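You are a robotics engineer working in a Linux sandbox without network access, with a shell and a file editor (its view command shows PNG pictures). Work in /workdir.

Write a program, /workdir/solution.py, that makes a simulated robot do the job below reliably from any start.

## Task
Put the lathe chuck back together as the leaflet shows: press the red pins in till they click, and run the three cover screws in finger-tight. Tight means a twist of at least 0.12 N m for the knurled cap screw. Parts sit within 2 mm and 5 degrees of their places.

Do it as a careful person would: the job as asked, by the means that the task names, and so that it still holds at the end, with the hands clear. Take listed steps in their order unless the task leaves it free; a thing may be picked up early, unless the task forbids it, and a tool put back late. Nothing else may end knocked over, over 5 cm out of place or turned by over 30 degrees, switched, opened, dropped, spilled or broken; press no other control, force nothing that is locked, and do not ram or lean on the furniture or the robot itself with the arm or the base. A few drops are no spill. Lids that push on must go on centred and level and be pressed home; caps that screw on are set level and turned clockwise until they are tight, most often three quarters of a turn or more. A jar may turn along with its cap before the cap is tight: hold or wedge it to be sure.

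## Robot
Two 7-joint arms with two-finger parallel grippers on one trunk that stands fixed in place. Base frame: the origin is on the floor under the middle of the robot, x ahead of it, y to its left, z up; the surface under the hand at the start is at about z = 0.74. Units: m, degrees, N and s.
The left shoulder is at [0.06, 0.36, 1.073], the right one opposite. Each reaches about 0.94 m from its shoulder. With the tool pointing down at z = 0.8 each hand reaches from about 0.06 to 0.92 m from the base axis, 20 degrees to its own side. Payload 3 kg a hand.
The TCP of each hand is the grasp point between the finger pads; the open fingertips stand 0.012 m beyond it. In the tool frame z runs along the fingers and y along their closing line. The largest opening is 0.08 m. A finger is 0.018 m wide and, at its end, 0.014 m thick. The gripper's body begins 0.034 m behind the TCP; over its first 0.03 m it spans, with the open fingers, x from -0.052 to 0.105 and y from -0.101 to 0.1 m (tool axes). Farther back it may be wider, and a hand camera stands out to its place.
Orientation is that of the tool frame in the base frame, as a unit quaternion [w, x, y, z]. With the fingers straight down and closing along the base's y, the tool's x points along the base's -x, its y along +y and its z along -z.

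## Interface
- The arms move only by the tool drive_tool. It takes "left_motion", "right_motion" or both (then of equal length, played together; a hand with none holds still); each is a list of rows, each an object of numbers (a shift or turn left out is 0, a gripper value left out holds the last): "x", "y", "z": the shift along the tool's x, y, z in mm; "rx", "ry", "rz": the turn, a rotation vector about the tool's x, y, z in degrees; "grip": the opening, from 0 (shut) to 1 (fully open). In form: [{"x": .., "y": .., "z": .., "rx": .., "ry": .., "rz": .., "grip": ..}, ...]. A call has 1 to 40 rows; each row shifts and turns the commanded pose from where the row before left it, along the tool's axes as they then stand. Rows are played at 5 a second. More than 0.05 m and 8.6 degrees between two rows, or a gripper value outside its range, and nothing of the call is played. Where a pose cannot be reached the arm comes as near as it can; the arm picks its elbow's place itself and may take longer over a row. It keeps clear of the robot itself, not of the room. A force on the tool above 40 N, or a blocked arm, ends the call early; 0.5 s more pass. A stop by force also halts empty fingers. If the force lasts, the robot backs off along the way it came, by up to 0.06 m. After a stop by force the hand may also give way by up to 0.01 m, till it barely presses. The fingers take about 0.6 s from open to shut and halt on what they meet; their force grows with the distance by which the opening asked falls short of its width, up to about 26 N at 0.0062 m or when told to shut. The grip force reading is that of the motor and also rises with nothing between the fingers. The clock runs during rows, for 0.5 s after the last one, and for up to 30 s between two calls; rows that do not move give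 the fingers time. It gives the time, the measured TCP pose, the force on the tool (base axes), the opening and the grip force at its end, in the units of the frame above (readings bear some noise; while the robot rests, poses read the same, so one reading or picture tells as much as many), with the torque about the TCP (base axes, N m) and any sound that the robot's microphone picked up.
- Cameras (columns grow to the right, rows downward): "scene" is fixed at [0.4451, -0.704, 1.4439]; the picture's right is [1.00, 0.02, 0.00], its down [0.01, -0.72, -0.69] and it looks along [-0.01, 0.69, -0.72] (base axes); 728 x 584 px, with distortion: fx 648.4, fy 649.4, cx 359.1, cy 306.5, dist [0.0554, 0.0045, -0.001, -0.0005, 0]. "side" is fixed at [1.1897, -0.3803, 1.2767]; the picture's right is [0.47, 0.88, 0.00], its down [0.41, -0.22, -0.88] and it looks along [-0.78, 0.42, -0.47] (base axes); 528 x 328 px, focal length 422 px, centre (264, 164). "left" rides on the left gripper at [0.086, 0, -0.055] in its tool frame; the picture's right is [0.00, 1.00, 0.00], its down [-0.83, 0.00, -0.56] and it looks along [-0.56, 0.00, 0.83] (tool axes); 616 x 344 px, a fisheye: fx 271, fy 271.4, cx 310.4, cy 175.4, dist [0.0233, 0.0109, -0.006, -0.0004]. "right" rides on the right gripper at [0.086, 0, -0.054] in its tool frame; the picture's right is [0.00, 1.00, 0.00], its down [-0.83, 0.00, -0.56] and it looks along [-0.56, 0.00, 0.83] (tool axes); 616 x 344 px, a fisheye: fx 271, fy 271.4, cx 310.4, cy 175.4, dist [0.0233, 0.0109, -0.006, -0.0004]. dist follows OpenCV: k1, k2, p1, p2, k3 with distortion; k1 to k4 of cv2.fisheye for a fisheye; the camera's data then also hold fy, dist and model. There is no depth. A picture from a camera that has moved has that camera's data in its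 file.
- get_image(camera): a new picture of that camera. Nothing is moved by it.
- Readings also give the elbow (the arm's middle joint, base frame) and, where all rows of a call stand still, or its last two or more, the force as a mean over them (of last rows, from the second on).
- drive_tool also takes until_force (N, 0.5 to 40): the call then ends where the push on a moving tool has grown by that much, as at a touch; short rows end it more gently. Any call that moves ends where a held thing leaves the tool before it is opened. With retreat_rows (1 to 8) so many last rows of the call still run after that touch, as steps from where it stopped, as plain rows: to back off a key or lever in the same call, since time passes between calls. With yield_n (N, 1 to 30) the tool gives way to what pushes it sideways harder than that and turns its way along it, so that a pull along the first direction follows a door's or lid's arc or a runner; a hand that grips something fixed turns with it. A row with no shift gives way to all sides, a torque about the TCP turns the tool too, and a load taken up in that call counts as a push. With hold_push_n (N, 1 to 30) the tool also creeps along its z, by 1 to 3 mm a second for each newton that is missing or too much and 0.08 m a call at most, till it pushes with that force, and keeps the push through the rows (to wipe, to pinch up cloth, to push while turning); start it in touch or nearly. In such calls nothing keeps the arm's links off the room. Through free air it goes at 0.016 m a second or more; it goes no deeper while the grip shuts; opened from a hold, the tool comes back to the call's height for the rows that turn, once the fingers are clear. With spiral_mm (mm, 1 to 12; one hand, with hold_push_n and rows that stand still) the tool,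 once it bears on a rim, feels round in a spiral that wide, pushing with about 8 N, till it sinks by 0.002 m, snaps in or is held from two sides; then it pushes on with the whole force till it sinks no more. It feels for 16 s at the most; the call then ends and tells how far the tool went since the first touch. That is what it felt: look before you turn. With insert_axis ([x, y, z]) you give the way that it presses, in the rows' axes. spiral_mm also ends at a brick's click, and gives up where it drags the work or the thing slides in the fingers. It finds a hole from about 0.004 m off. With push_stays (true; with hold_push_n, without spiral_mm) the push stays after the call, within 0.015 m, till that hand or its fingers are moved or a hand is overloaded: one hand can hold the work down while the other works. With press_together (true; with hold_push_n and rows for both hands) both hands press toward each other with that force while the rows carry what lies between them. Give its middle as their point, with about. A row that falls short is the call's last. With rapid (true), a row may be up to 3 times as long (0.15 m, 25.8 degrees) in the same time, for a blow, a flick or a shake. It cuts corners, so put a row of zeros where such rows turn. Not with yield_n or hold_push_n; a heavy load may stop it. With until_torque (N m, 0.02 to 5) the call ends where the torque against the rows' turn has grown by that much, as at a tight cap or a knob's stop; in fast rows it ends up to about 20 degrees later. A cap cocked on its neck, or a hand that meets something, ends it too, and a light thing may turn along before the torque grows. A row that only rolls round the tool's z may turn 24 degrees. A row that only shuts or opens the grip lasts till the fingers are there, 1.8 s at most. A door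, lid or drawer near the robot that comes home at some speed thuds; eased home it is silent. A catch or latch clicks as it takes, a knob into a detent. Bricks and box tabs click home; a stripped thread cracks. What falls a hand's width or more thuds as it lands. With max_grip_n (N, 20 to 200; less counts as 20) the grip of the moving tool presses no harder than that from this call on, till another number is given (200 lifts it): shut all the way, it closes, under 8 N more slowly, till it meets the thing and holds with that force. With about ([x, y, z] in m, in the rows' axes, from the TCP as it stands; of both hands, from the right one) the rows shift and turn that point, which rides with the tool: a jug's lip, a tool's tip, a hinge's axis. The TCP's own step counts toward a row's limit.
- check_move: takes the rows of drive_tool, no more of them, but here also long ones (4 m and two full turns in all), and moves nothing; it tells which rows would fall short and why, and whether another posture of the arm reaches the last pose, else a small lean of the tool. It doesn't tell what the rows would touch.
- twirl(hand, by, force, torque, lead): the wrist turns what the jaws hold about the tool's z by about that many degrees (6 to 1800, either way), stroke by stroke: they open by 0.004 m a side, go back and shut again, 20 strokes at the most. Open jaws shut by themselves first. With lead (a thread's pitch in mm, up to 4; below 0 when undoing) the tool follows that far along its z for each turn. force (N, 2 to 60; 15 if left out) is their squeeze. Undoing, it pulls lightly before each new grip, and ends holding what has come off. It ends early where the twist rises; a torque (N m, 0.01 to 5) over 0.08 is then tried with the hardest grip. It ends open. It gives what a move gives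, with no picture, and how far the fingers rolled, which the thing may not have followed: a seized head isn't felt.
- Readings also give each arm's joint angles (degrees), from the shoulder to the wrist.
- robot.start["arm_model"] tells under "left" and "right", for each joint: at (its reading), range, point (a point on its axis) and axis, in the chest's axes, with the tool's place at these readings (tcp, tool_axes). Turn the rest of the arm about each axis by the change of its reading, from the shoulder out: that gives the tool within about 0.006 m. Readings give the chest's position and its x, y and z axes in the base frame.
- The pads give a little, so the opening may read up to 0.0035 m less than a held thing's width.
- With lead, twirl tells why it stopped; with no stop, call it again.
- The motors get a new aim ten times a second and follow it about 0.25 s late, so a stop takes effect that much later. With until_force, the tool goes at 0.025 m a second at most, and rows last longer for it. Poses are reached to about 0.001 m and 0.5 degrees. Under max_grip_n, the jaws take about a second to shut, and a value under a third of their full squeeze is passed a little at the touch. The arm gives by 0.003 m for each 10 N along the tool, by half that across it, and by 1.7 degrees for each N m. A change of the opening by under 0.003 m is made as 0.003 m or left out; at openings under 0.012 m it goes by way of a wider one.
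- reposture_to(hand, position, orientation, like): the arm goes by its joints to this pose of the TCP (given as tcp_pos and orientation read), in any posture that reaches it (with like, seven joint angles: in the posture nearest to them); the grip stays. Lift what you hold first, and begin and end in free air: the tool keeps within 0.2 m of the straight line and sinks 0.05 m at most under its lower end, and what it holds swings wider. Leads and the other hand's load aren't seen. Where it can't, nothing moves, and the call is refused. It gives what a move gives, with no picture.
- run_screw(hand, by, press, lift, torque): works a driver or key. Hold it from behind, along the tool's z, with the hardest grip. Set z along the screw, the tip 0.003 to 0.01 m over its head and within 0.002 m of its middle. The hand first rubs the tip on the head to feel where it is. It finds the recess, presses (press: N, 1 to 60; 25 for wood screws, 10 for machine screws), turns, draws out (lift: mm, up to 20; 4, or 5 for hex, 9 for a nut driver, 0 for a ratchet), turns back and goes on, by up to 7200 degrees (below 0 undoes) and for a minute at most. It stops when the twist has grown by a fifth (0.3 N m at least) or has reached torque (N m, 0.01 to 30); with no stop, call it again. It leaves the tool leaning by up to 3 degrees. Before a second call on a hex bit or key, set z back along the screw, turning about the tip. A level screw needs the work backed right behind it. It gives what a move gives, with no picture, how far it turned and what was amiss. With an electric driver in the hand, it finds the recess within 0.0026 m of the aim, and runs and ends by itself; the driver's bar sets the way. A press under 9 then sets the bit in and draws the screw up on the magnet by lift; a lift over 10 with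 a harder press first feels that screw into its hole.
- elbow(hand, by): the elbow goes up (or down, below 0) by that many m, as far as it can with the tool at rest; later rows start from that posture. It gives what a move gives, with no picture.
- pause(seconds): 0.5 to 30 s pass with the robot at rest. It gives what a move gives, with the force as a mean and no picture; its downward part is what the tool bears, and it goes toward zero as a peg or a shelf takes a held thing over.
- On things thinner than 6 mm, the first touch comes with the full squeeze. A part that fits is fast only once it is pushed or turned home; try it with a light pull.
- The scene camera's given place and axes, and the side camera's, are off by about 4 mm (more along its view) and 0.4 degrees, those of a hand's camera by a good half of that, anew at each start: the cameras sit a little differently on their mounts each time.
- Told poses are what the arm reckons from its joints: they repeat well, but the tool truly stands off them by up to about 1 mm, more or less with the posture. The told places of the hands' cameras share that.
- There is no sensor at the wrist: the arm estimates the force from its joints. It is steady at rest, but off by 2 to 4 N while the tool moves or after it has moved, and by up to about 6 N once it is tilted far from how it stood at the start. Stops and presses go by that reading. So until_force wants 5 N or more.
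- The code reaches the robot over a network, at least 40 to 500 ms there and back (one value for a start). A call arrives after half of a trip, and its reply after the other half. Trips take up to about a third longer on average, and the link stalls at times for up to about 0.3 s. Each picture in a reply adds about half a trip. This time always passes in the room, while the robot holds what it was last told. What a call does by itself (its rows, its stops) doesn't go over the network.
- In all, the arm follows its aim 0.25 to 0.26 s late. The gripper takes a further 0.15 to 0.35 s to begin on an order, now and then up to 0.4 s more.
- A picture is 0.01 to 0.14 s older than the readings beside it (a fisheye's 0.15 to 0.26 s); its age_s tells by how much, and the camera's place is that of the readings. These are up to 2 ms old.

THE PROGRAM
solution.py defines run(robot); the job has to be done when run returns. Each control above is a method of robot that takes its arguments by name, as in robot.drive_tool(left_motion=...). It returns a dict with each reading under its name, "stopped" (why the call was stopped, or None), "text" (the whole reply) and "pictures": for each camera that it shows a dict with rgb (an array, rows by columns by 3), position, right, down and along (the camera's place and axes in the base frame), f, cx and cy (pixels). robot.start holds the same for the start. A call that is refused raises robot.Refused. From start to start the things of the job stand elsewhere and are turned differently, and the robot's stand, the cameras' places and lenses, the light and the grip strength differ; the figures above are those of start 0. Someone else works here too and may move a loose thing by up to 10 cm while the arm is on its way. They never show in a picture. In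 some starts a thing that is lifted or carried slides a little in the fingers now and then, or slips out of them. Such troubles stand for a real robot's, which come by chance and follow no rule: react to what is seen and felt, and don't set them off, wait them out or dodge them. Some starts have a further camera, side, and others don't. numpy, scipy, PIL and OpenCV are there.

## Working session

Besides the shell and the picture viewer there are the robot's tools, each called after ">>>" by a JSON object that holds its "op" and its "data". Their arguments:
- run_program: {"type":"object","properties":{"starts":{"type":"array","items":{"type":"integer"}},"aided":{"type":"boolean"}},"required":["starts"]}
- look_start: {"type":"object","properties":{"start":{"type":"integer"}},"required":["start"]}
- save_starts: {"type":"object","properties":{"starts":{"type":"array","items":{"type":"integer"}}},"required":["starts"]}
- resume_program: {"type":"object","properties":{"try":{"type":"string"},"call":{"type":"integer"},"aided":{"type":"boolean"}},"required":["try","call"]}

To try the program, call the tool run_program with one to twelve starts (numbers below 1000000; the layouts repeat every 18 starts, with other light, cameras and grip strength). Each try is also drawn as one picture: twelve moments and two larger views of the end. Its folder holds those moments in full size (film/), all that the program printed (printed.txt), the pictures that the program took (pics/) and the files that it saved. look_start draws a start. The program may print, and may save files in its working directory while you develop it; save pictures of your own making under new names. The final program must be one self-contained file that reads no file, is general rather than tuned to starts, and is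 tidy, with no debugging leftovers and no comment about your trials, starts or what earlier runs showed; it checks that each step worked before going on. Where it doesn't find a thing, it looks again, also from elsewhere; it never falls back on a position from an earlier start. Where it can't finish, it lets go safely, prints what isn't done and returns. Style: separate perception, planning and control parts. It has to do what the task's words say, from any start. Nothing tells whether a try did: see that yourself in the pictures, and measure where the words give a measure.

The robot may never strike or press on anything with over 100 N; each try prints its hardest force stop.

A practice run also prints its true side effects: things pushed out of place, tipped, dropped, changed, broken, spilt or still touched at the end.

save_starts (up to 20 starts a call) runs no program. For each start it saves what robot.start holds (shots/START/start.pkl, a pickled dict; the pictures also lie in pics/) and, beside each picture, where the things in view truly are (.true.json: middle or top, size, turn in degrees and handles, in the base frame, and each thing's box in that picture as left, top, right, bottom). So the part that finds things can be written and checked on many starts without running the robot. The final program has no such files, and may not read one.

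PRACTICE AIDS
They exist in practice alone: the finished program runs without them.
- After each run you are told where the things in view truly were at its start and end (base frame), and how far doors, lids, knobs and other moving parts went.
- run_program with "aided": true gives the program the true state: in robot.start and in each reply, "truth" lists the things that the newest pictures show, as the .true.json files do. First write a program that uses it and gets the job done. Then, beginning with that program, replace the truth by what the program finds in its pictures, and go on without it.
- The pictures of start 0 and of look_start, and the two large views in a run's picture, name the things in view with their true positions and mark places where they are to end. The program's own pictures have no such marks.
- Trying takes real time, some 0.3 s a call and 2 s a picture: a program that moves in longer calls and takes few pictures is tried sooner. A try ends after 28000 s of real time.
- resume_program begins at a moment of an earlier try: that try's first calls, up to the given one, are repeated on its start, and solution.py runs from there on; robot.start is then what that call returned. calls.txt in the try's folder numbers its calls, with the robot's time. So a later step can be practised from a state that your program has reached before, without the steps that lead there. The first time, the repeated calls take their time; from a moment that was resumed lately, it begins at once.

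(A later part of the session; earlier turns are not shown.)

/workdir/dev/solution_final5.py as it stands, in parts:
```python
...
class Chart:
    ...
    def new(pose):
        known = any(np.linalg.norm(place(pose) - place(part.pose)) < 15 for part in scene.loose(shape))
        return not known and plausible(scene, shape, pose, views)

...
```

```bash
cd /workdir && grep -n "92 N" runs/050_start21602/calls.txt | cut -c1-400; ls runs/050_start21602 runs/050_start21602/film; head -c 1500 runs/050_start21602/calls.txt
```

```text
runs/050_start21602:
calls.txt
film
film.png
pics
printed.txt
solution.py

runs/050_start21602/film:
00_0s.png
01_61s.png
02_96s.png
03_163s.png
04_225s.png
05_371s.png
06_512s.png
07_746s.png
08_873s.png
09_1084s.png
10_1272s.png
11_1498s.png
1 1.0 s drive_tool
2 2.3 s drive_tool
3 4.5 s reposture_to
4 6.0 s reposture_to
5 6.1 s get_image
6 8.9 s reposture_to
7 9.0 s get_image
8 13.9 s reposture_to
9 16.5 s reposture_to
10 16.6 s get_image
11 20.1 s reposture_to
12 20.3 s get_image
13 35.6 s reposture_to
14 35.7 s get_image
15 39.1 s reposture_to
16 39.2 s get_image
17 43.2 s reposture_to
18 46.4 s reposture_to
19 46.6 s get_image
20 50.7 s reposture_to
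21 50.8 s get_image
22 52.3 s reposture_to
23 52.5 s get_image
24 55.8 s reposture_to
25 55.9 s get_image
26 60.8 s drive_tool
27 63.8 s reposture_to
28 64.0 s get_image
29 66.3 s drive_tool
30 68.4 s drive_tool
31 70.1 s drive_tool
32 71.2 s drive_tool
33 72.0 s check_move
34 76.5 s drive_tool
35 76.6 s get_image
36 77.9 s drive_tool
37 79.2 s drive_tool
38 84.2 s drive_tool
39 86.2 s drive_tool
40 87.8 s drive_tool
41 89.1 s drive_tool
42 90.3 s drive_tool
43 92.1 s reposture_to
44 92.3 s get_image
45 95.5 s reposture_to
46 95.7 s get_image
47 100.8 s drive_tool
48 103.4 s reposture_to
49 103.5 s get_image
50 105.9 s drive_tool
51 107.8 s drive_tool
52 109.5 s drive_tool
53 110.8 s drive_tool
54 111.5 s check_move
55 115.8 s drive_tool
56 116.0 s get_image
57 117.2 s drive_tool
58 118.3 s drive_tool
59 121.3 s drive_tool
60 123.3 s drive_tool
61 124.8 s drive_tool
62 126.0 s drive_tool
63 128.7 s reposture_to
64 131.4 s reposture_to
65 131.6 s get_image
66 134.9 s reposture_to
67 135.0 s get_image
68 140.4 s drive_tool
69 146.3 s reposture_to
70 146.5 s get_image
```

View /workdir/runs/050_start21607/film.png

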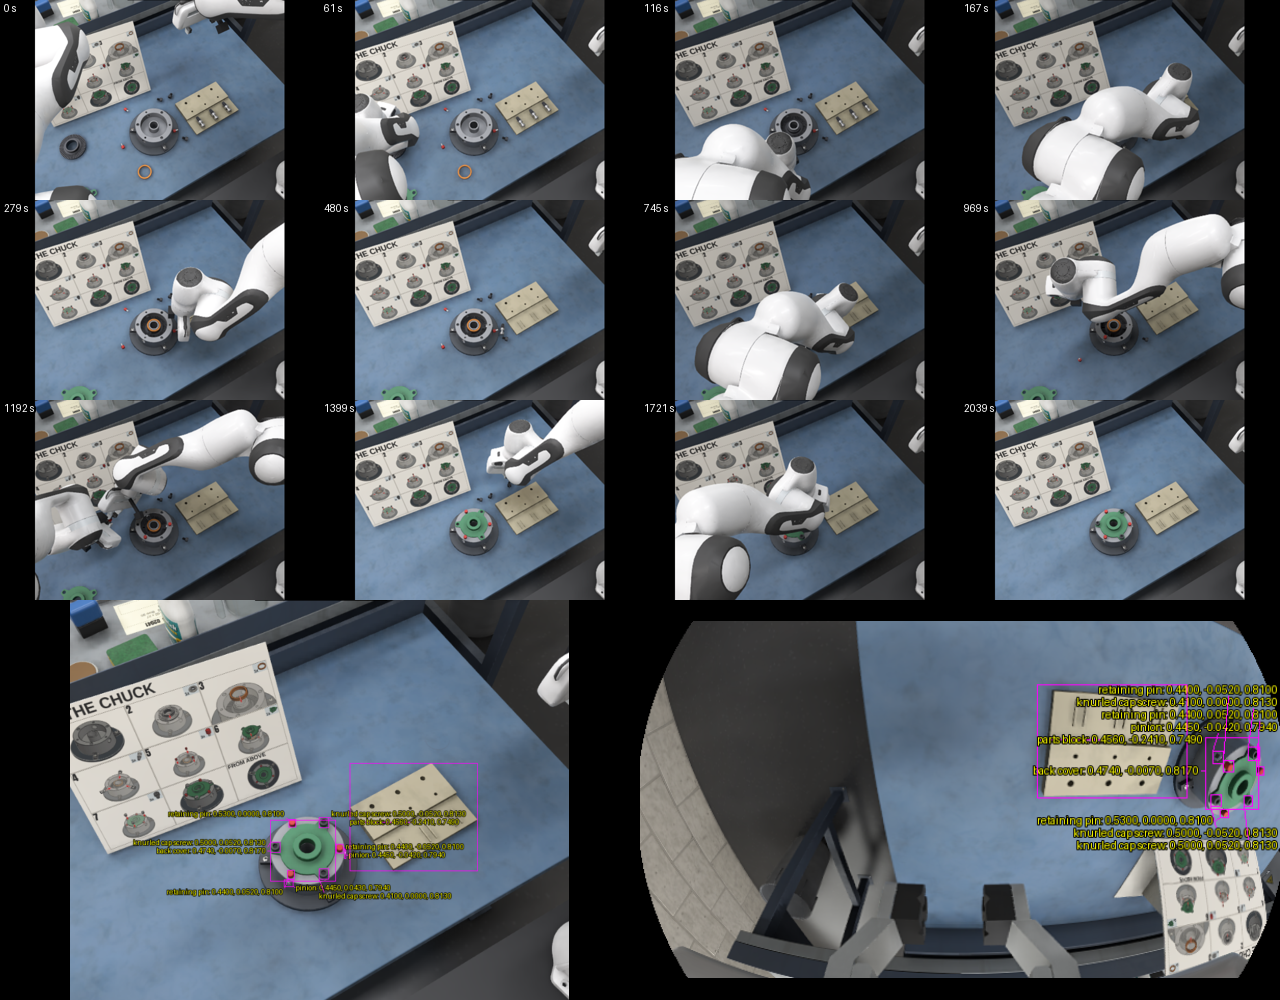

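```bash
cd /workdir && ls runs/050_start21607/pics | grep png | tr '\n' ' ' | head -c 3000; echo; cat runs/050_start21607/printed.txt; echo; cat runs/050_start21602/printed.txt; ls runs/050_start21602/pics | grep png | tr '\n' ' '; grep -n get_image runs/050_start21602/calls.txt | tail -45 | tr '\n' ';'
```

```text
000_left.png 000_right.png 000_scene.png 000_side.png 003_left.png 006_left.png 010_right.png 013_right.png 016_right.png 018_right.png 022_left.png 025_left.png 027_left.png 030_left.png 034_left.png 043_left.png 055_left.png 058_left.png 062_left.png 072_left.png 084_right.png 087_right.png 092_left.png 095_left.png 099_left.png 107_left.png 123_right.png 125_right.png 129_right.png 140_left.png 143_left.png 147_right.png 149_right.png 153_right.png 157_right.png 161_left.png 163_left.png 166_right.png 169_right.png 171_right.png 173_right.png 177_right.png 185_right.png 200_right.png 204_right.png 208_left.png 210_left.png 213_right.png 215_right.png 219_right.png 223_right.png 227_left.png 229_left.png 232_right.png 234_right.png 238_right.png 242_right.png 246_left.png 248_left.png 251_right.png 253_right.png 255_right.png 257_right.png 261_left.png 263_left.png 266_right.png 271_right.png 288_right.png 290_right.png 293_right.png 301_right.png 314_right.png 317_right.png 320_left.png 322_left.png 326_left.png 338_left.png 340_left.png 343_right.png 345_right.png 349_right.png 351_right.png 355_left.png 359_left.png 362_left.png 376_left.png 378_left.png 381_left.png 392_right.png 394_right.png 404_right.png 439_right.png 443_right.png 449_right.png 461_right.png 465_right.png 468_right.png 478_left.png 490_left.png 524_left.png 526_left.png 529_left.png 544_left.png 546_left.png 549_left.png 558_right.png 560_right.png 573_right.png 608_left.png 610_left.png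 613_left.png 620_left.png 629_left.png 632_left.png 636_right.png 640_right.png 644_right.png 657_right.png 659_right.png 663_right.png 673_left.png 683_left.png 753_right.png 757_right.png 760_right.png 772_right.png 774_right.png 778_right.png 787_left.png 797_left.png 864_right.png 867_right.png 873_right.png 886_right.png 888_right.png 891_right.png 900_left.png 902_left.png 912_left.png 
Setback with the pinion: the pinion slipped out of the fingers.
Setback with the pinion: no hand can get at the pinion.
Setback with the pinion: no hand can get at the pinion.
Setback with the pinion: no hand can get at the pinion.
Setback with the pinion: no hand can get at the pinion.
Setback with the red pin: the red pin slipped out of the fingers.
The chuck is together: the pins are pressed home and the screws are tight.

Setback with the screw: a move of the left hand was stopped: stopped in row 3 (left hand): the force on the tool passed its limit at 92 N (the readings are from after the stop); the commanded pose is now the measured one.
Setback with the screw: the screw slipped out of the fingers.
The chuck is together: the pins are pressed home and the screws are tight.
000_left.png 000_right.png 000_scene.png 000_side.png 006_left.png 008_left.png 012_right.png 015_right.png 018_right.png 020_right.png 024_left.png 027_left.png 029_left.png 032_left.png 036_left.png 045_left.png 057_left.png 060_left.png 064_left.png 073_left.png 084_right.png 086_right.png 090_right.png 101_right.png 117_right.png 120_right.png 123_right.png 131_right.png 146_right.png 148_right.png 152_right.png 160_right.png 175_right.png 177_right.png 181_right.png 195_right.png 197_right.png 201_right.png 212_left.png 223_left.png 257_right.png 259_right.png 262_right.png 273_left.png 284_left.png 318_right.png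 321_right.png 325_right.png 338_right.png 340_right.png 344_right.png 354_left.png 365_left.png 400_left.png 402_left.png 406_left.png 413_left.png 422_left.png 424_left.png 429_right.png 431_right.png 434_right.png 445_left.png 455_left.png 527_right.png 529_right.png 532_right.png 542_left.png 544_left.png 559_right.png 561_right.png 565_right.png 575_left.png 585_left.png 694_right.png 696_right.png 699_right.png 710_left.png 712_left.png 716_right.png 718_right.png 720_right.png 722_right.png 726_right.png 739_right.png 741_right.png 744_right.png 754_left.png 768_left.png 244:244 477.6 s get_image;276:276 524.2 s get_image;279:279 530.9 s get_image;282:282 542.8 s get_image;295:295 566.1 s get_image;297:297 569.6 s get_image;300:300 574.6 s get_image;310:310 594.5 s get_image;320:320 613.1 s get_image;354:354 659.7 s get_image;356:356 663.3 s get_image;359:359 670.9 s get_image;366:366 685.7 s get_image;375:375 697.5 s get_image;377:377 701.1 s get_image;381:381 711.3 s get_image;383:383 715.6 s get_image;386:386 722.9 s get_image;396:396 745.9 s get_image;406:406 770.6 s get_image;475:475 896.6 s get_image;477:477 900.1 s get_image;480:480 908.0 s get_image;489:489 929.1 s get_image;491:491 931.0 s get_image;506:506 966.4 s get_image;508:508 969.9 s get_image;511:511 977.0 s get_image;521:521 996.8 s get_image;531:531 1015.7 s get_image;636:636 1210.9 s get_image;638:638 1215.1 s get_image;641:641 1219.6 s get_image;652:652 1237.9 s get_image;654:654 1240.8 s get_image;658:658 1248.0 s get_image;660:660 1250.8 s get_image;662:662 1258.4 s get_image;664:664 1262.0 s get_image;667:667 1273.8 s get_image;680:680 1296.4 s get_image;682:682 1299.9 s get_image;685:685 1306.5 s get_image;695:695 1329.4 s get_image;708:708 1362.2 s get_image;
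```

```bash
cd /workdir && python - <<'E'
from PIL import Image, ImageDraw
def sheet(folder, names, out, cols=3, scale=1):
    ims=[Image.open(f'{folder}/pics/{n}.png').convert('RGB') for n in names]
    w,h=ims[0].size
    S=Image.new('RGB',(w*cols,h*((len(ims)+cols-1)//cols)))
    for i,(n,im) in enumerate(zip(names,ims)):
        ImageDraw.Draw(im).text((5,5),n,fill=(255,255,0))
        S.paste(im,((i%cols)*w,(i//cols)*h))
    S.save(out)
sheet('runs/050_start21607',['288_right','290_right','293_right','301_right','314_right','317_right','320_left','322_left','326_left','338_left','340_left','343_right'],'dev/s1.png')
sheet('runs/050_start21602',['527_right','529_right','532_right','542_left','544_left','559_right','561_right','565_right','575_left'],'dev/s2.png')
E
sed -n 470,512p runs/050_start21602/calls.txt | tr '\n' ';'; cat runs/050_start21602/pics/542_left.json; cat runs/050_start21602/pics/544_left.json
```

```text
470 887.6 s drive_tool;471 889.0 s drive_tool;472 891.8 s reposture_to;473 893.5 s drive_tool;474 896.5 s reposture_to;475 896.6 s get_image;476 900.0 s reposture_to;477 900.1 s get_image;478 903.6 s drive_tool;479 907.8 s reposture_to;480 908.0 s get_image;481 910.5 s drive_tool;482 912.4 s drive_tool;483 913.6 s drive_tool;484 914.7 s drive_tool;485 917.8 s check_move;486 923.8 s drive_tool;487 927.3 s reposture_to;488 928.9 s drive_tool;489 929.1 s get_image;490 930.8 s drive_tool;491 931.0 s get_image;492 932.8 s drive_tool;493 934.0 s drive_tool;494 935.7 s drive_tool;495 937.3 s drive_tool;496 941.0 s reposture_to;497 946.8 s drive_tool;498 950.3 s reposture_to;499 951.6 s drive_tool;500 954.3 s drive_tool;501 955.5 s drive_tool;502 957.2 s drive_tool;503 962.0 s reposture_to;504 963.6 s drive_tool;505 966.2 s reposture_to;506 966.4 s get_image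;507 969.7 s reposture_to;508 969.9 s get_image;509 973.0 s drive_tool;510 976.9 s reposture_to;511 977.0 s get_image;512 979.6 s drive_tool;{"position": [0.2949, 0.0455, 0.8766], "right": [-0.0105, 0.7095, -0.7047], "down": [0.8233, 0.4062, 0.3966], "along": [0.5675, -0.5759, -0.5883], "f": 271.0, "cx": 310.4, "cy": 175.4, "fy": 271.4, "dist": [0.0233, 0.0109, -0.006, -0.0004], "model": "fisheye", "age_s": 0.186}{"position": [0.2969, 0.0684, 0.8548], "right": [-0.0034, 0.5114, -0.8593], "down": [0.8304, 0.4801, 0.2825], "along": [0.5571, -0.7126, -0.4264], "f": 271.0, "cx": 310.4, "cy": 175.4, "fy": 271.4, "dist": [0.0233, 0.0109, -0.006, -0.0004], "model": "fisheye", "age_s": 0.211}
```

View /workdir/dev/s1.png

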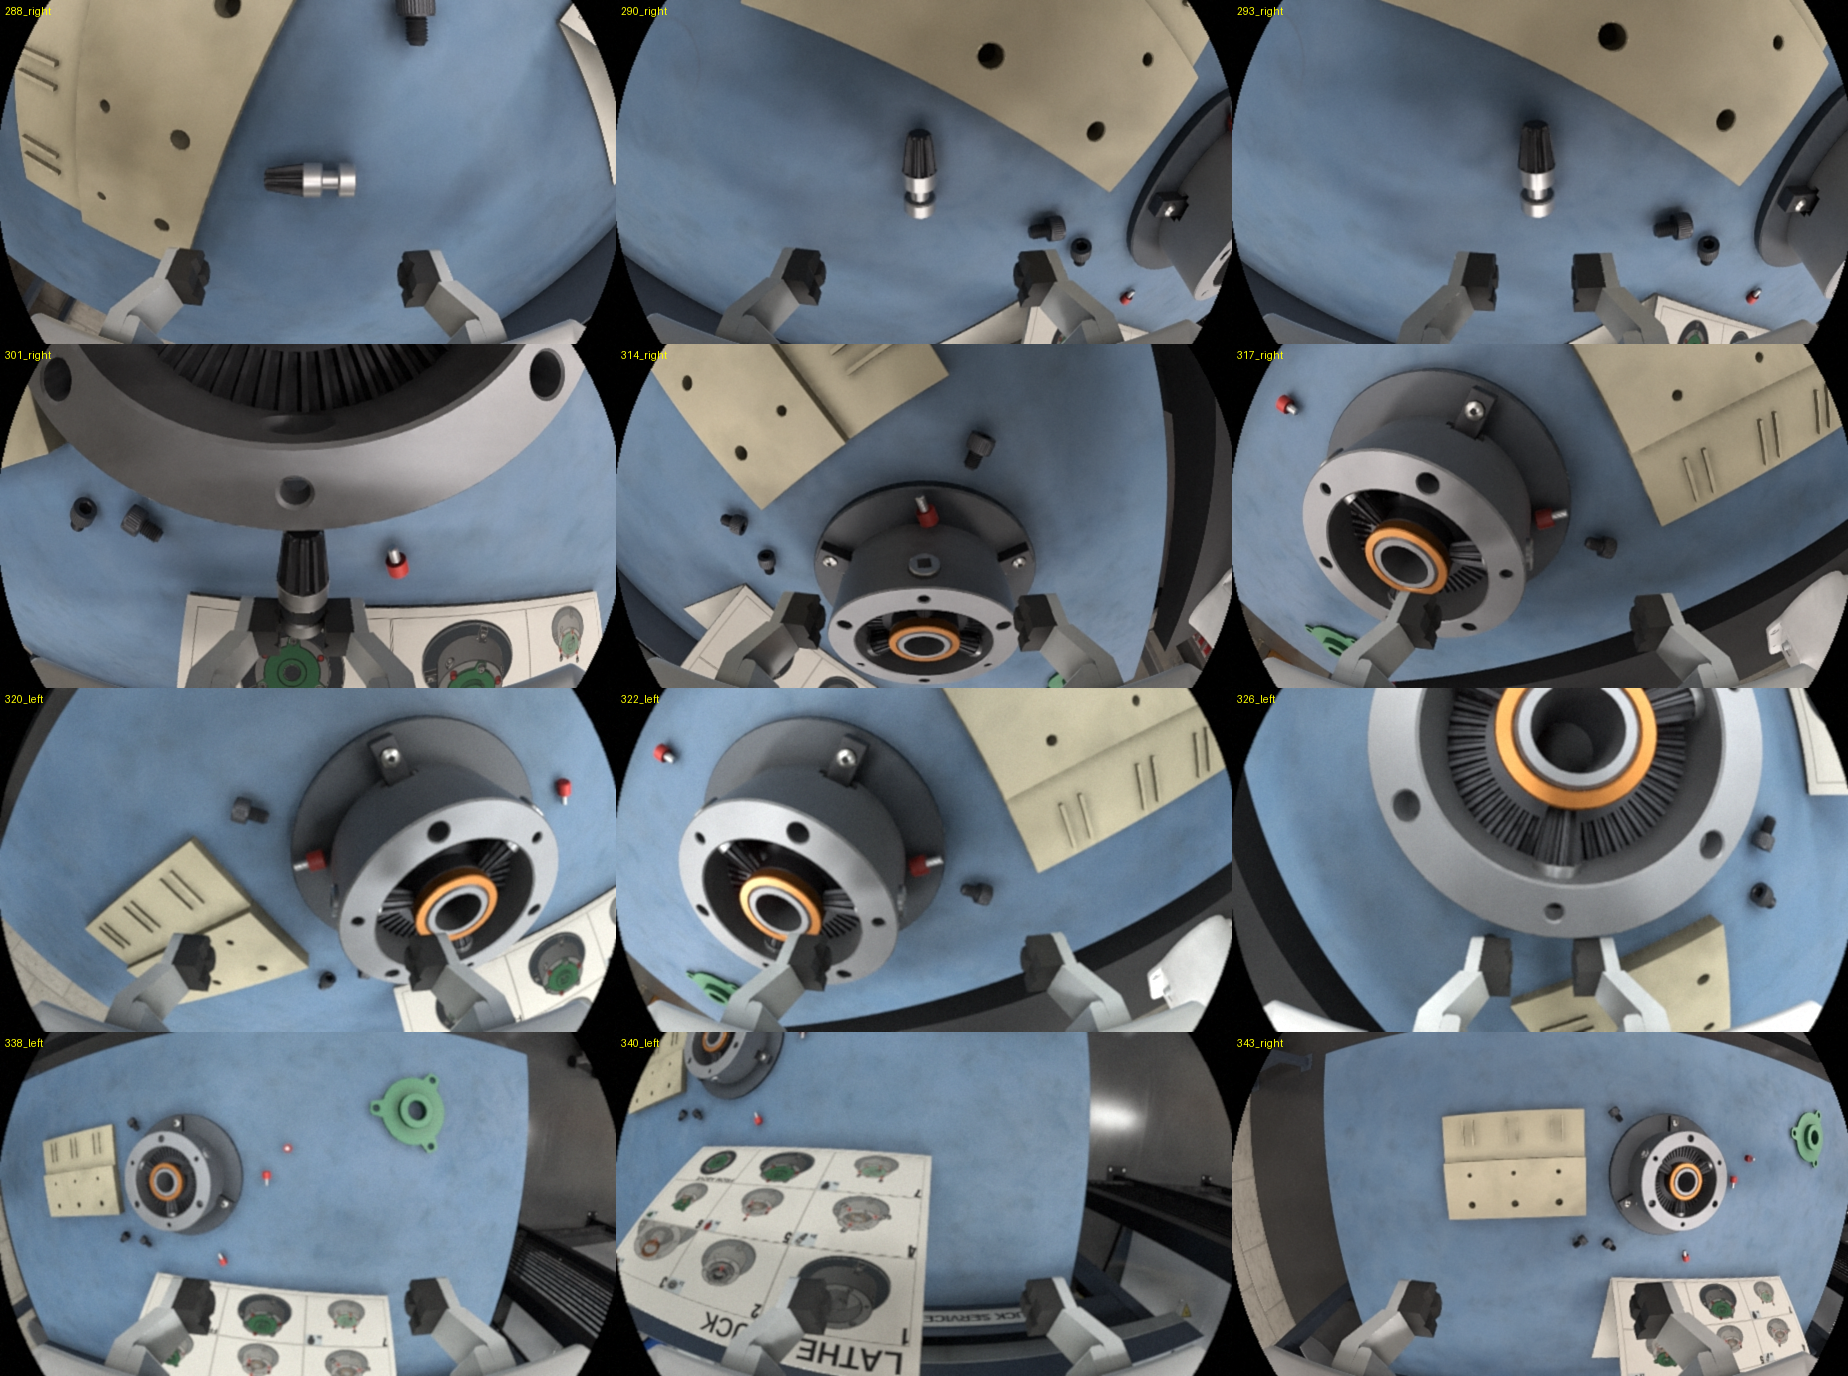

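View /workdir/dev/s2.png

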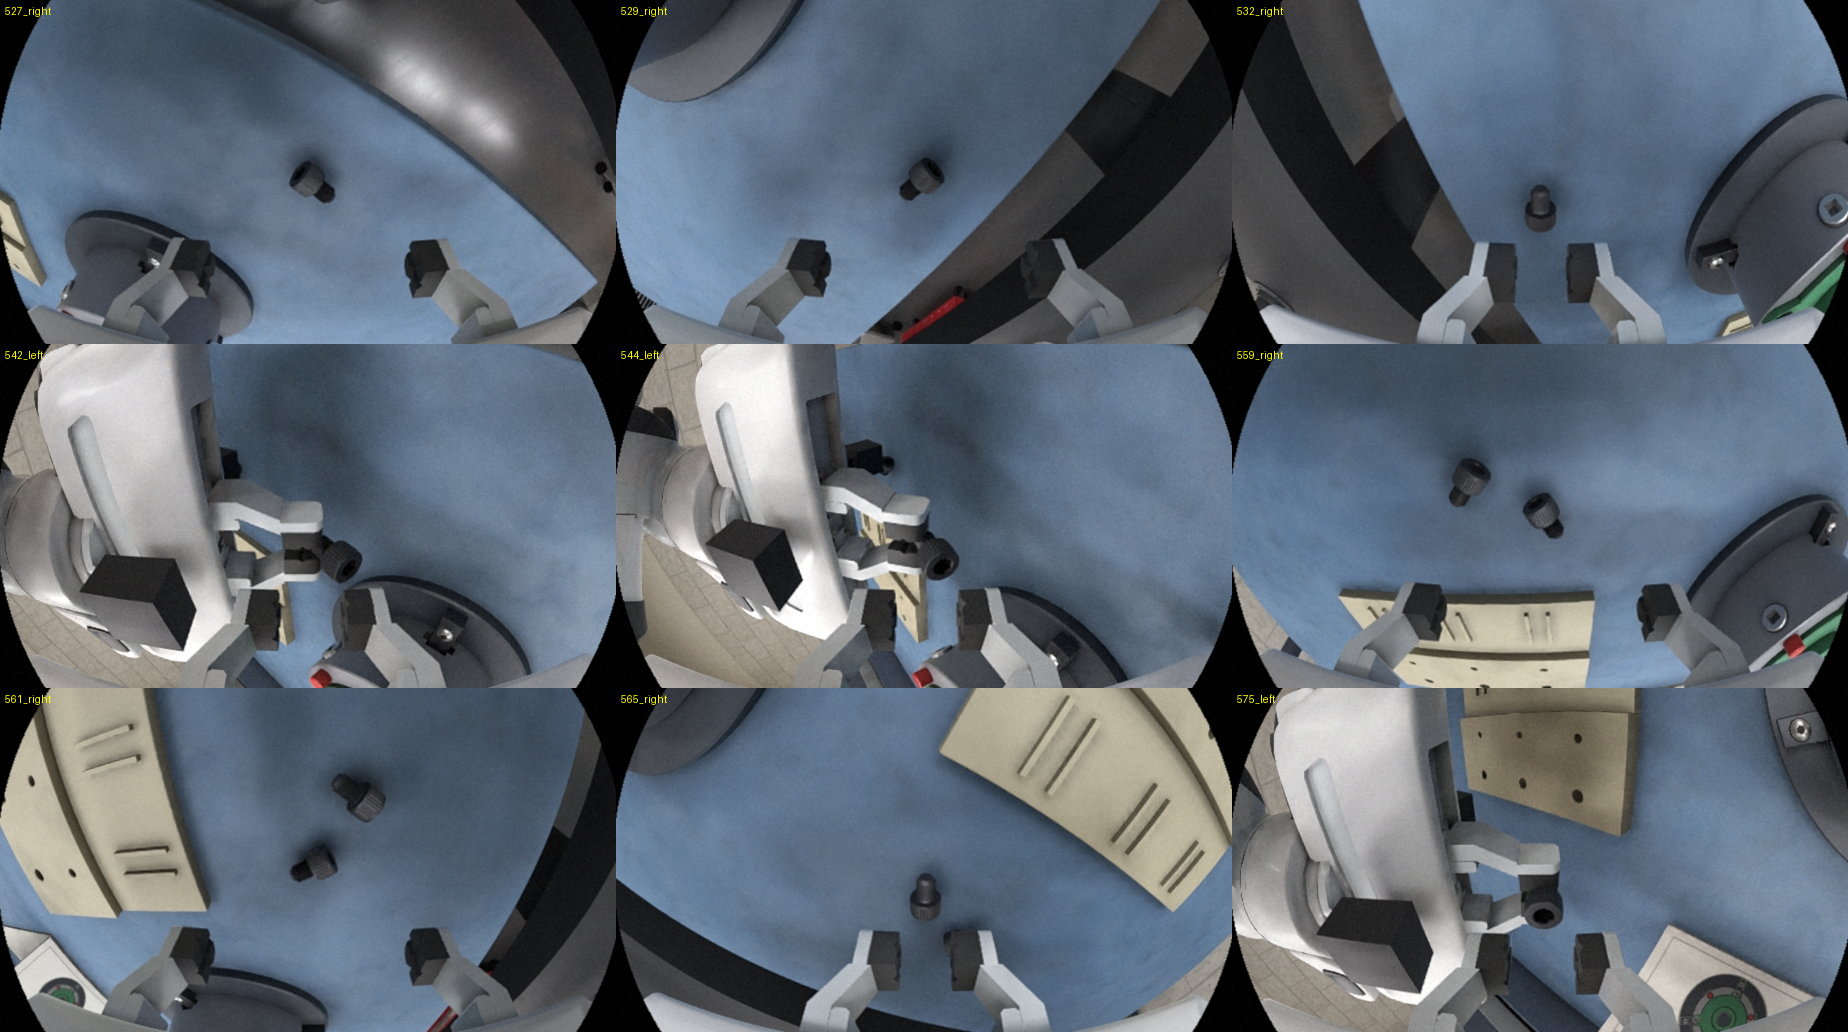

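```bash
cd /workdir && cat src/f_planning.py
```

```text
# ======================================================================================================
# Planning: where the hands can be, and how they get there
# ======================================================================================================

class Setback(Exception):
    """A step did not work out; the job looks afresh and tries it again."""


class Lost(Setback):
    """A part has left the fingers, or is not where it was put."""


class NoWay(Setback):
    """A move was not begun, for want of a route or because the robot refused it."""


class Kinematics:
    """An arm's joints, from the model that the robot gives at the start."""
    EASY_POSTURE = np.array([15.0, 15, 10, 130, 0, 45, 0])
    STIFFNESS = np.array([0.3, 0.06, 0.3, 0.06, 0.15, 0.06, 0])
    MARGINS = np.array([(10, -10), (8, -8), (10, -10), (15, -7), (10, -10), (8, -8), (14, -14)])

    def __init__(self, start, side):
        model = start["arm_model"][side]
        chest = frame(np.transpose(start["chest axes"]), 1000 * np.array(start["chest position"]))
        self.inward = -1 if side == "left" else 1
        self.rest, self.limits = np.array(model["at"]), np.array(model["range"], float)
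        self.pivots = apply(chest, 1000 * np.array(model["point"]))
        self.axes = unit(np.array(model["axis"]) @ chest[:3, :3].T)
        self.tool = chest @ frame(np.transpose(model["tool_axes"]), 1000 * np.array(model["tcp"]))

    def forward(self, joints):
        """The tool poses, and the joints' pivots and axes, for a stack of postures."""
        carried, pivots, axes = frame() * np.ones((len(joints), 1, 1)), [], []
        for pivot, axis, angle in zip(self.pivots, self.axes, (joints - self.rest).T):
            pivots.append(apply(carried, pivot))
            axes.append(carried[:, :3, :3] @ axis)
            carried = carried @ frame(origin=pivot) @ turn(axis, angle) @ frame(origin=-pivot)
        return carried @ self.tool, np.stack(pivots, 1), np.stack(axes, 1)

    def solve(self, goals, like=EASY_POSTURE):
        """A posture near this one for each goal, and whether it gets there well within the joints' ranges."""
        joints = np.tile(like, (len(goals), 1))
        (low, high), middle = (self.limits + self.MARGINS).T, self.limits[6].mean()
        joints[:, 6] = self.twist_to(goals, joints)
        for step in range(40):
            tools, pivots, axes = self.forward(joints)
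            twist = Rotation.from_matrix(goals[:, :3, :3] @ np.swapaxes(tools[:, :3, :3], 1, 2)).as_rotvec()
            error = np.hstack([place(goals) - place(tools), 300 * twist])
            jacobian = np.radians(np.dstack([np.cross(axes, place(tools)[:, None] - pivots), 300 * axes]))
            ease = (like - joints) * self.STIFFNESS * (step < 28)
            change = self.joint_step(jacobian, error, ease)
            free = ~(((joints <= low) & (change < 0)) | ((joints >= high) & (change > 0))) | (np.arange(7) == 6)
            change = self.joint_step(jacobian * free[..., None], error, ease * free)
            joints += change * np.minimum(1, 20 / (np.abs(change).max(1, keepdims=True) + 1e-9))
            joints[:, :6] = np.clip(joints[:, :6], low[:6], high[:6])
            joints[:, 6] = middle + wrap(joints[:, 6] - middle)
        return joints, (np.linalg.norm(error, axis=1) < 1.5) & (joints[:, 6] > low[6]) & (joints[:, 6] < high[6])

    @staticmethod
    def joint_step(jacobian, error, ease):
        """The change of the joints nearest to `ease` that takes the tool's error away."""
        gain = jacobian @ np.linalg.inv(np.swapaxes(jacobian, 1, 2) @ jacobian + 0.03 * np.eye(6))
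        return ease + (gain @ (error - (ease[:, None] @ jacobian)[:, 0])[..., None])[..., 0]

    def twist_to(self, goals, joints):
        tools, _, axes = self.forward(joints)
        step = inverse(tools) @ goals
        roll = np.degrees(np.arctan2(step[:, 1, 0] - step[:, 0, 1], step[:, 0, 0] + step[:, 1, 1]))
        return joints[:, 6] + roll * np.sign((axes[:, 6] * axis_of(tools)).sum(1))

    def strain(self, joints):
        return np.abs((joints - self.EASY_POSTURE) * self.STIFFNESS).sum(-1) / 10

    def cramp(self, joints):
        """How near the wrist is to the end of its roll, and the elbow to being folded up or stretched out."""
        roll_left, elbow = np.abs(joints[..., 6, None] - self.limits[6]).min(-1), joints[..., 3]
        cramp = 0.8 * ramp(roll_left, 40, 14) + 2.5 * ramp(elbow, 150, 168) + 3 * ramp(elbow, 50, 28)
        return np.where(elbow < 28, np.inf, cramp)

    def link_balls(self, joints):
        """The centres of balls of LINK_RADIUS that hold the forearm, which bulges to one side of the wrist."""
        _, pivots, axes = self.forward(joints)
        line = pivots[:, 4:5] + np.linspace(0, 1, 6)[:, None] * (pivots[:, 3:4] - pivots[:, 4:5])
        return np.hstack([line, line[:, :3] + self.inward * vector(62, 58, 40)[:, None] * axes[:, 5:6]])


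LINK_RADIUS, WRIST_RADIUS, BASE_RADIUS, GREATEST_STRAIN = 68.0, 47.0, 125.0, 3.0
CARRY_HEIGHT, CARRY_STEP = 25.0, 12.0  # how far a load keeps over the table, and how far it goes in a row
# The gripper's body, the camera on its strut, and what stands out from the wrist, in the tool's frame.
HAND_BOXES = [((-21, -102, -55), (21, 102, -35)), ((-27, -102, -126), (27, 102, -55)),
              ((-52, -19, -78), (-27, 19, -44)), ((72, -13, -84), (108, 13, -49)), ((27, -6, -98), (72, 6, -69)),
              ((-33, -40, -110), (33, 40, -78)), ((-33, 30, -157), (33, 94, -112))]


def box_points(low, high, spacing):
    counts = 1 + np.ceil(np.subtract(high, low) / spacing).astype(int)
    points = vector(*combinations(*map(np.linspace, low, high, counts)))
    return points[box_distance(points, low, high) > -0.1]


def hand_balls(opening, load=None):
    """Points on the hand, and on the part (shape, pose in the hand) it carries, with the room each is to keep."""
    fingers = np.vstack([box_points(low, high, 6 if high[2] > 0 else 11) for low, high in finger_boxes(opening)])
    angle, back = combinations(np.arange(0, 360, 30), np.linspace(-110, -260, 5))
    rest = [box_points(low, high, 19 if high[2] > -50 else 36) for low, high in HAND_BOXES]
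    points = np.vstack([fingers] + rest + [WRIST_RADIUS * heading(angle) + vector(z=back)])
    room = np.interp(points[:, 2], (-200, -35, -34, PAD_BACK - 1, PAD_BACK), (8, 3, 2, 2, 0.8))
    if load:
        carried = apply(load[1], load[0].skin[::2])
        points, room = np.vstack([points, carried]), np.r_[room, np.zeros(len(carried))]
    return points, room


def tracks(start, end, centre):
    """Curves from start to end as seen from above: straight, bowed to either side, and round the centre."""
    share, ends = np.linspace(0, 1, 60), np.array([start, end]) - centre
    (first, last), (outer, inner) = np.degrees(np.arctan2(ends[:, 1], ends[:, 0])), level_distance(ends, 0)
    aside = np.sqrt(share * (1 - share))[:, None] * unit(np.cross(Z, end - start))
    for bow in (0, -100, 100) if inner > 30 else (0,):
        yield start + share[:, None] * (end - start) + bow * aside
    for sweep, bend in product(((last - first) % 360, (last - first) % -360), (1, 3)) if inner > 30 else ():
        yield centre + (inner + (outer - inner) * (1 - share[:, None]) ** bend) * heading(first + sweep * share)


def paces(going, turning):
    """How far the hand has gone along its track and through its turn, row by row, given the rows that each takes:
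    both at once, or with the turn made at the start, halfway or at the end."""
    gone, turned, both = (np.linspace(0, 1, 2 + int(rows)) for rows in (going, turning, max(going, turning)))
    yield both, both
    for halt in (0, 0.5, 1):
        before, after = gone[gone < halt], gone[gone > halt]
        yield np.r_[before, np.full(len(turned), halt), after], np.pad(turned, (len(before), len(after)), "edge")


class Planner:
    def __init__(self, scene, shoulders):
        self.scene, self.shoulders = scene, shoulders

    def room(self, tools, opening, ignore=(), load=None):
        """For each tool pose, the room to spare towards the things on the table, and towards the table."""
        points, keep = hand_balls(opening, load)
        placed = apply(tools, points)
        clearance = np.min([self.scene.clearance(placed, ignore)]
                           + [level_distance(placed, shoulder) - BASE_RADIUS for shoulder in self.shoulders], 0)
        return (clearance - keep).min(-1), (placed[..., 2] - TABLE - keep).min(-1)

    def link_room(self, arm, joints):
        centres = arm.kinematics.link_balls(joints)
        return np.minimum(self.scene.clearance(centres), centres[..., 2] - TABLE).min(-1) - LINK_RADIUS

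    def costs(self, arm, tools, opening, ignore=(), load=None, wish=8.0):
        """What each tool pose costs in tightness and strain (infinite where it cannot be taken), and its posture."""
        cost, joints = np.full(len(tools), np.inf), np.zeros((len(tools), 7))
        room, above = np.hstack([np.zeros((2, 0))] + [self.room(tools[i:i + 200], opening, ignore, load)
                                                      for i in range(0, len(tools), 200)])
        free = (room > 0) & (above > -0.1) & (place(tools)[:, 1] * arm.sign > -270)
        if free.any():
            joints[free], reached = arm.kinematics.solve(tools[free])
            strain = arm.kinematics.strain(joints[free])
            reached &= (strain < GREATEST_STRAIN) & (self.link_room(arm, joints[free]) > 0)
            tightness = arm.kinematics.cramp(joints[free]) + 4 * ramp(room[free], wish, 0) ** 2
            cost[free] = np.where(reached, strain + tightness, np.inf)
        return cost, joints

    def lifts(self, arm, pose):
        """The pose and those straight above it that the arm can take, as (pose, posture)."""
        poses = raised(pose, np.array([0, 25, 50, 80, 130, 200, 280]))
        poses = poses[poses[:, 2, 3] <= max(pose[2, 3], 1100)]
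        joints, reached = arm.kinematics.solve(poses)
        clear = self.room(poses, arm.opening, load=arm.load)[0] > 0
        reached &= clear & (arm.kinematics.strain(joints) < GREATEST_STRAIN)
        count = 1 + int(np.cumprod(reached[1:]).sum())
        return list(zip(poses[:count], joints[:count]))

    def route(self, arm, goal, refused):
        """The pose to which the hand is to rise straight up, and the stops (pose, posture) through which it goes on
        by the joints; the last lies straight above the goal. No leg is like one of those refused."""
        def usable(leg):
            return all(np.abs(leg - other).max() > 7 for other in refused) and self.leg_room(arm, *leg) > margin

        above = np.array([pose for pose, _ in self.lifts(arm, arm.tool)])
        rises = list(zip(above, [arm.joints, *arm.kinematics.solve(above, like=arm.joints)[0][1:]]))
        ends = sorted(product(rises, self.lifts(arm, goal)), key=lambda pair: sum(pose[2, 3] for pose, _ in pair))
        turning = downward(vector(*combinations([430], (150 * arm.sign, 330 * arm.sign), (950, 1070))), 180)
        detours = [[]] + [[stop] for stop in zip(turning, arm.kinematics.solve(turning)[0])]
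        for margin, between in product((15, 6), detours):
            for rise, fall in ends:
                stops = [rise] + between + [fall]
                if all(usable(np.array([a[1], b[1]])) for a, b in zip(stops, stops[1:])):
                    return rise[0], stops[1:]
        raise NoWay("there is no clear way for the %s hand" % arm.side)

    def low_way(self, arm, goal):
        """Poses that take the load to the goal as low as there is room, round the chuck rather than over it,
        so that a part which slips has not far to fall. There are none if the arm cannot go any such way."""
        def risk(way):
            return np.square(way[:, 2, 3] - TABLE).sum()

        best, least = [], np.inf
        for way in sorted(self.level_ways(arm, goal), key=risk):
            if risk(way) < least and self.lift_clear(arm, way) and risk(way) < least and self.passable(arm, way):
                best, least = list(way) + [goal], risk(way)
        return best

    def level_ways(self, arm, goal):
        """Ways to the goal with no regard to what stands between; the hand turns as it would going by the joints."""
        change = arm.kinematics.solve(goal[None])[0][0] - arm.joints
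        ends = np.maximum([arm.tool[2, 3], goal[2, 3]], TABLE + CARRY_HEIGHT + FINGERTIP)
        for track in tracks(place(arm.tool), place(goal), place(self.scene.chuck)):
            length = np.r_[0, np.cumsum(level_distance(track[1:], track[:-1]) + 1e-6)]
            for gone, turned in paces(length[-1] / CARRY_STEP, np.abs(change).max() / 6):
                way = arm.kinematics.forward(arm.joints + turned[:, None] * change)[0]
                way[:, :3, 3] = vector(*(np.interp(gone * length[-1], length, track[:, i]) for i in (0, 1)), ends.min())
                way[[0, -1], 2, 3] = ends
                yield way

    def lift_clear(self, arm, way):
        """Raises a way, with gentle slopes, until hand and load clear everything; tells whether that worked."""
        heights, rows = way[:, 2, 3], np.arange(len(way))
        at_start = max(self.room(arm.tool[None], arm.opening, load=arm.load)[0][0], 1.5)
        low, wish = rows, np.minimum(at_start + (rows - 2) / 3, 5)
        while len(low) and heights.max() < 1000:
            room, above = self.room(raised(way[low], -10), arm.opening, load=arm.load)
            lacking = np.maximum(wish[low] - room, CARRY_HEIGHT - 10 - above)
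            heights[low] += np.where(lacking > 0, np.maximum(lacking + 0.5, 5), 0)
            low = low[lacking > 0]
        heights[:] = (heights - CARRY_STEP / 2 * np.abs(rows - rows[:, None])).max(1)
        return len(low) == 0

    def passable(self, arm, way):
        joints, reached = arm.kinematics.solve(way)
        smooth = np.abs(np.diff(np.vstack([arm.joints, joints]), axis=0)).max() < 60
        return smooth and reached.all() and self.way_room(arm, joints) > 0

    def leg_room(self, arm, start, end):
        return self.way_room(arm, np.linspace(start, end, 6 + int(np.abs(end - start).max() / 7)))

    def way_room(self, arm, joints):
        """The least room to spare, in any of these postures, towards the table, its things and the other arm."""
        tools = arm.kinematics.forward(joints)[0]
        room, above = self.room(tools, arm.opening, load=arm.load)
        other, hand = arm.other, apply(tools, hand_balls(arm.opening)[0][::2])
        to_hand = cKDTree(apply(other.tool, hand_balls(other.opening)[0])).query(hand)[0].min()
        to_links = cKDTree(other.kinematics.link_balls(other.joints[None])[0]).query(hand)[0].min() - LINK_RADIUS
        return min(room.min(), above.min() - 15, self.link_room(arm, joints).min(), to_hand - 10, to_links)

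    def viewpoints(self, arm, target, earlier, distances, ignore):
        """The best tool poses from which the camera has a clear, close view of the target, unlike the earlier views."""
        yaw, pitch, distance = combinations(np.arange(0, 360, 30), (-22, 0, 18, 34), distances)
        tools = downward(np.zeros(3), yaw, pitch)
        cameras = tools @ arm.mount
        eyes = target - distance[:, None] * axis_of(cameras)
        tools = frame(origin=eyes - place(cameras)) @ tools
        cost, joints = self.costs(arm, raised(tools, -18), FULL_OPENING, wish=15)
        cost += 6 * ramp(self.scene.sight(eyes, target, ignore), 6, 0)
        cost += distance / 40 + np.abs(pitch) / 25 + np.abs(joints - arm.joints).max(1) / 120
        for view in earlier:
            cost += 6 * ramp(angle_between(eyes - target, place(view.pose) - target), 45, 15)
        return [tools[i] for i in np.argsort(cost)[:9:3] if np.isfinite(cost[i])]
```

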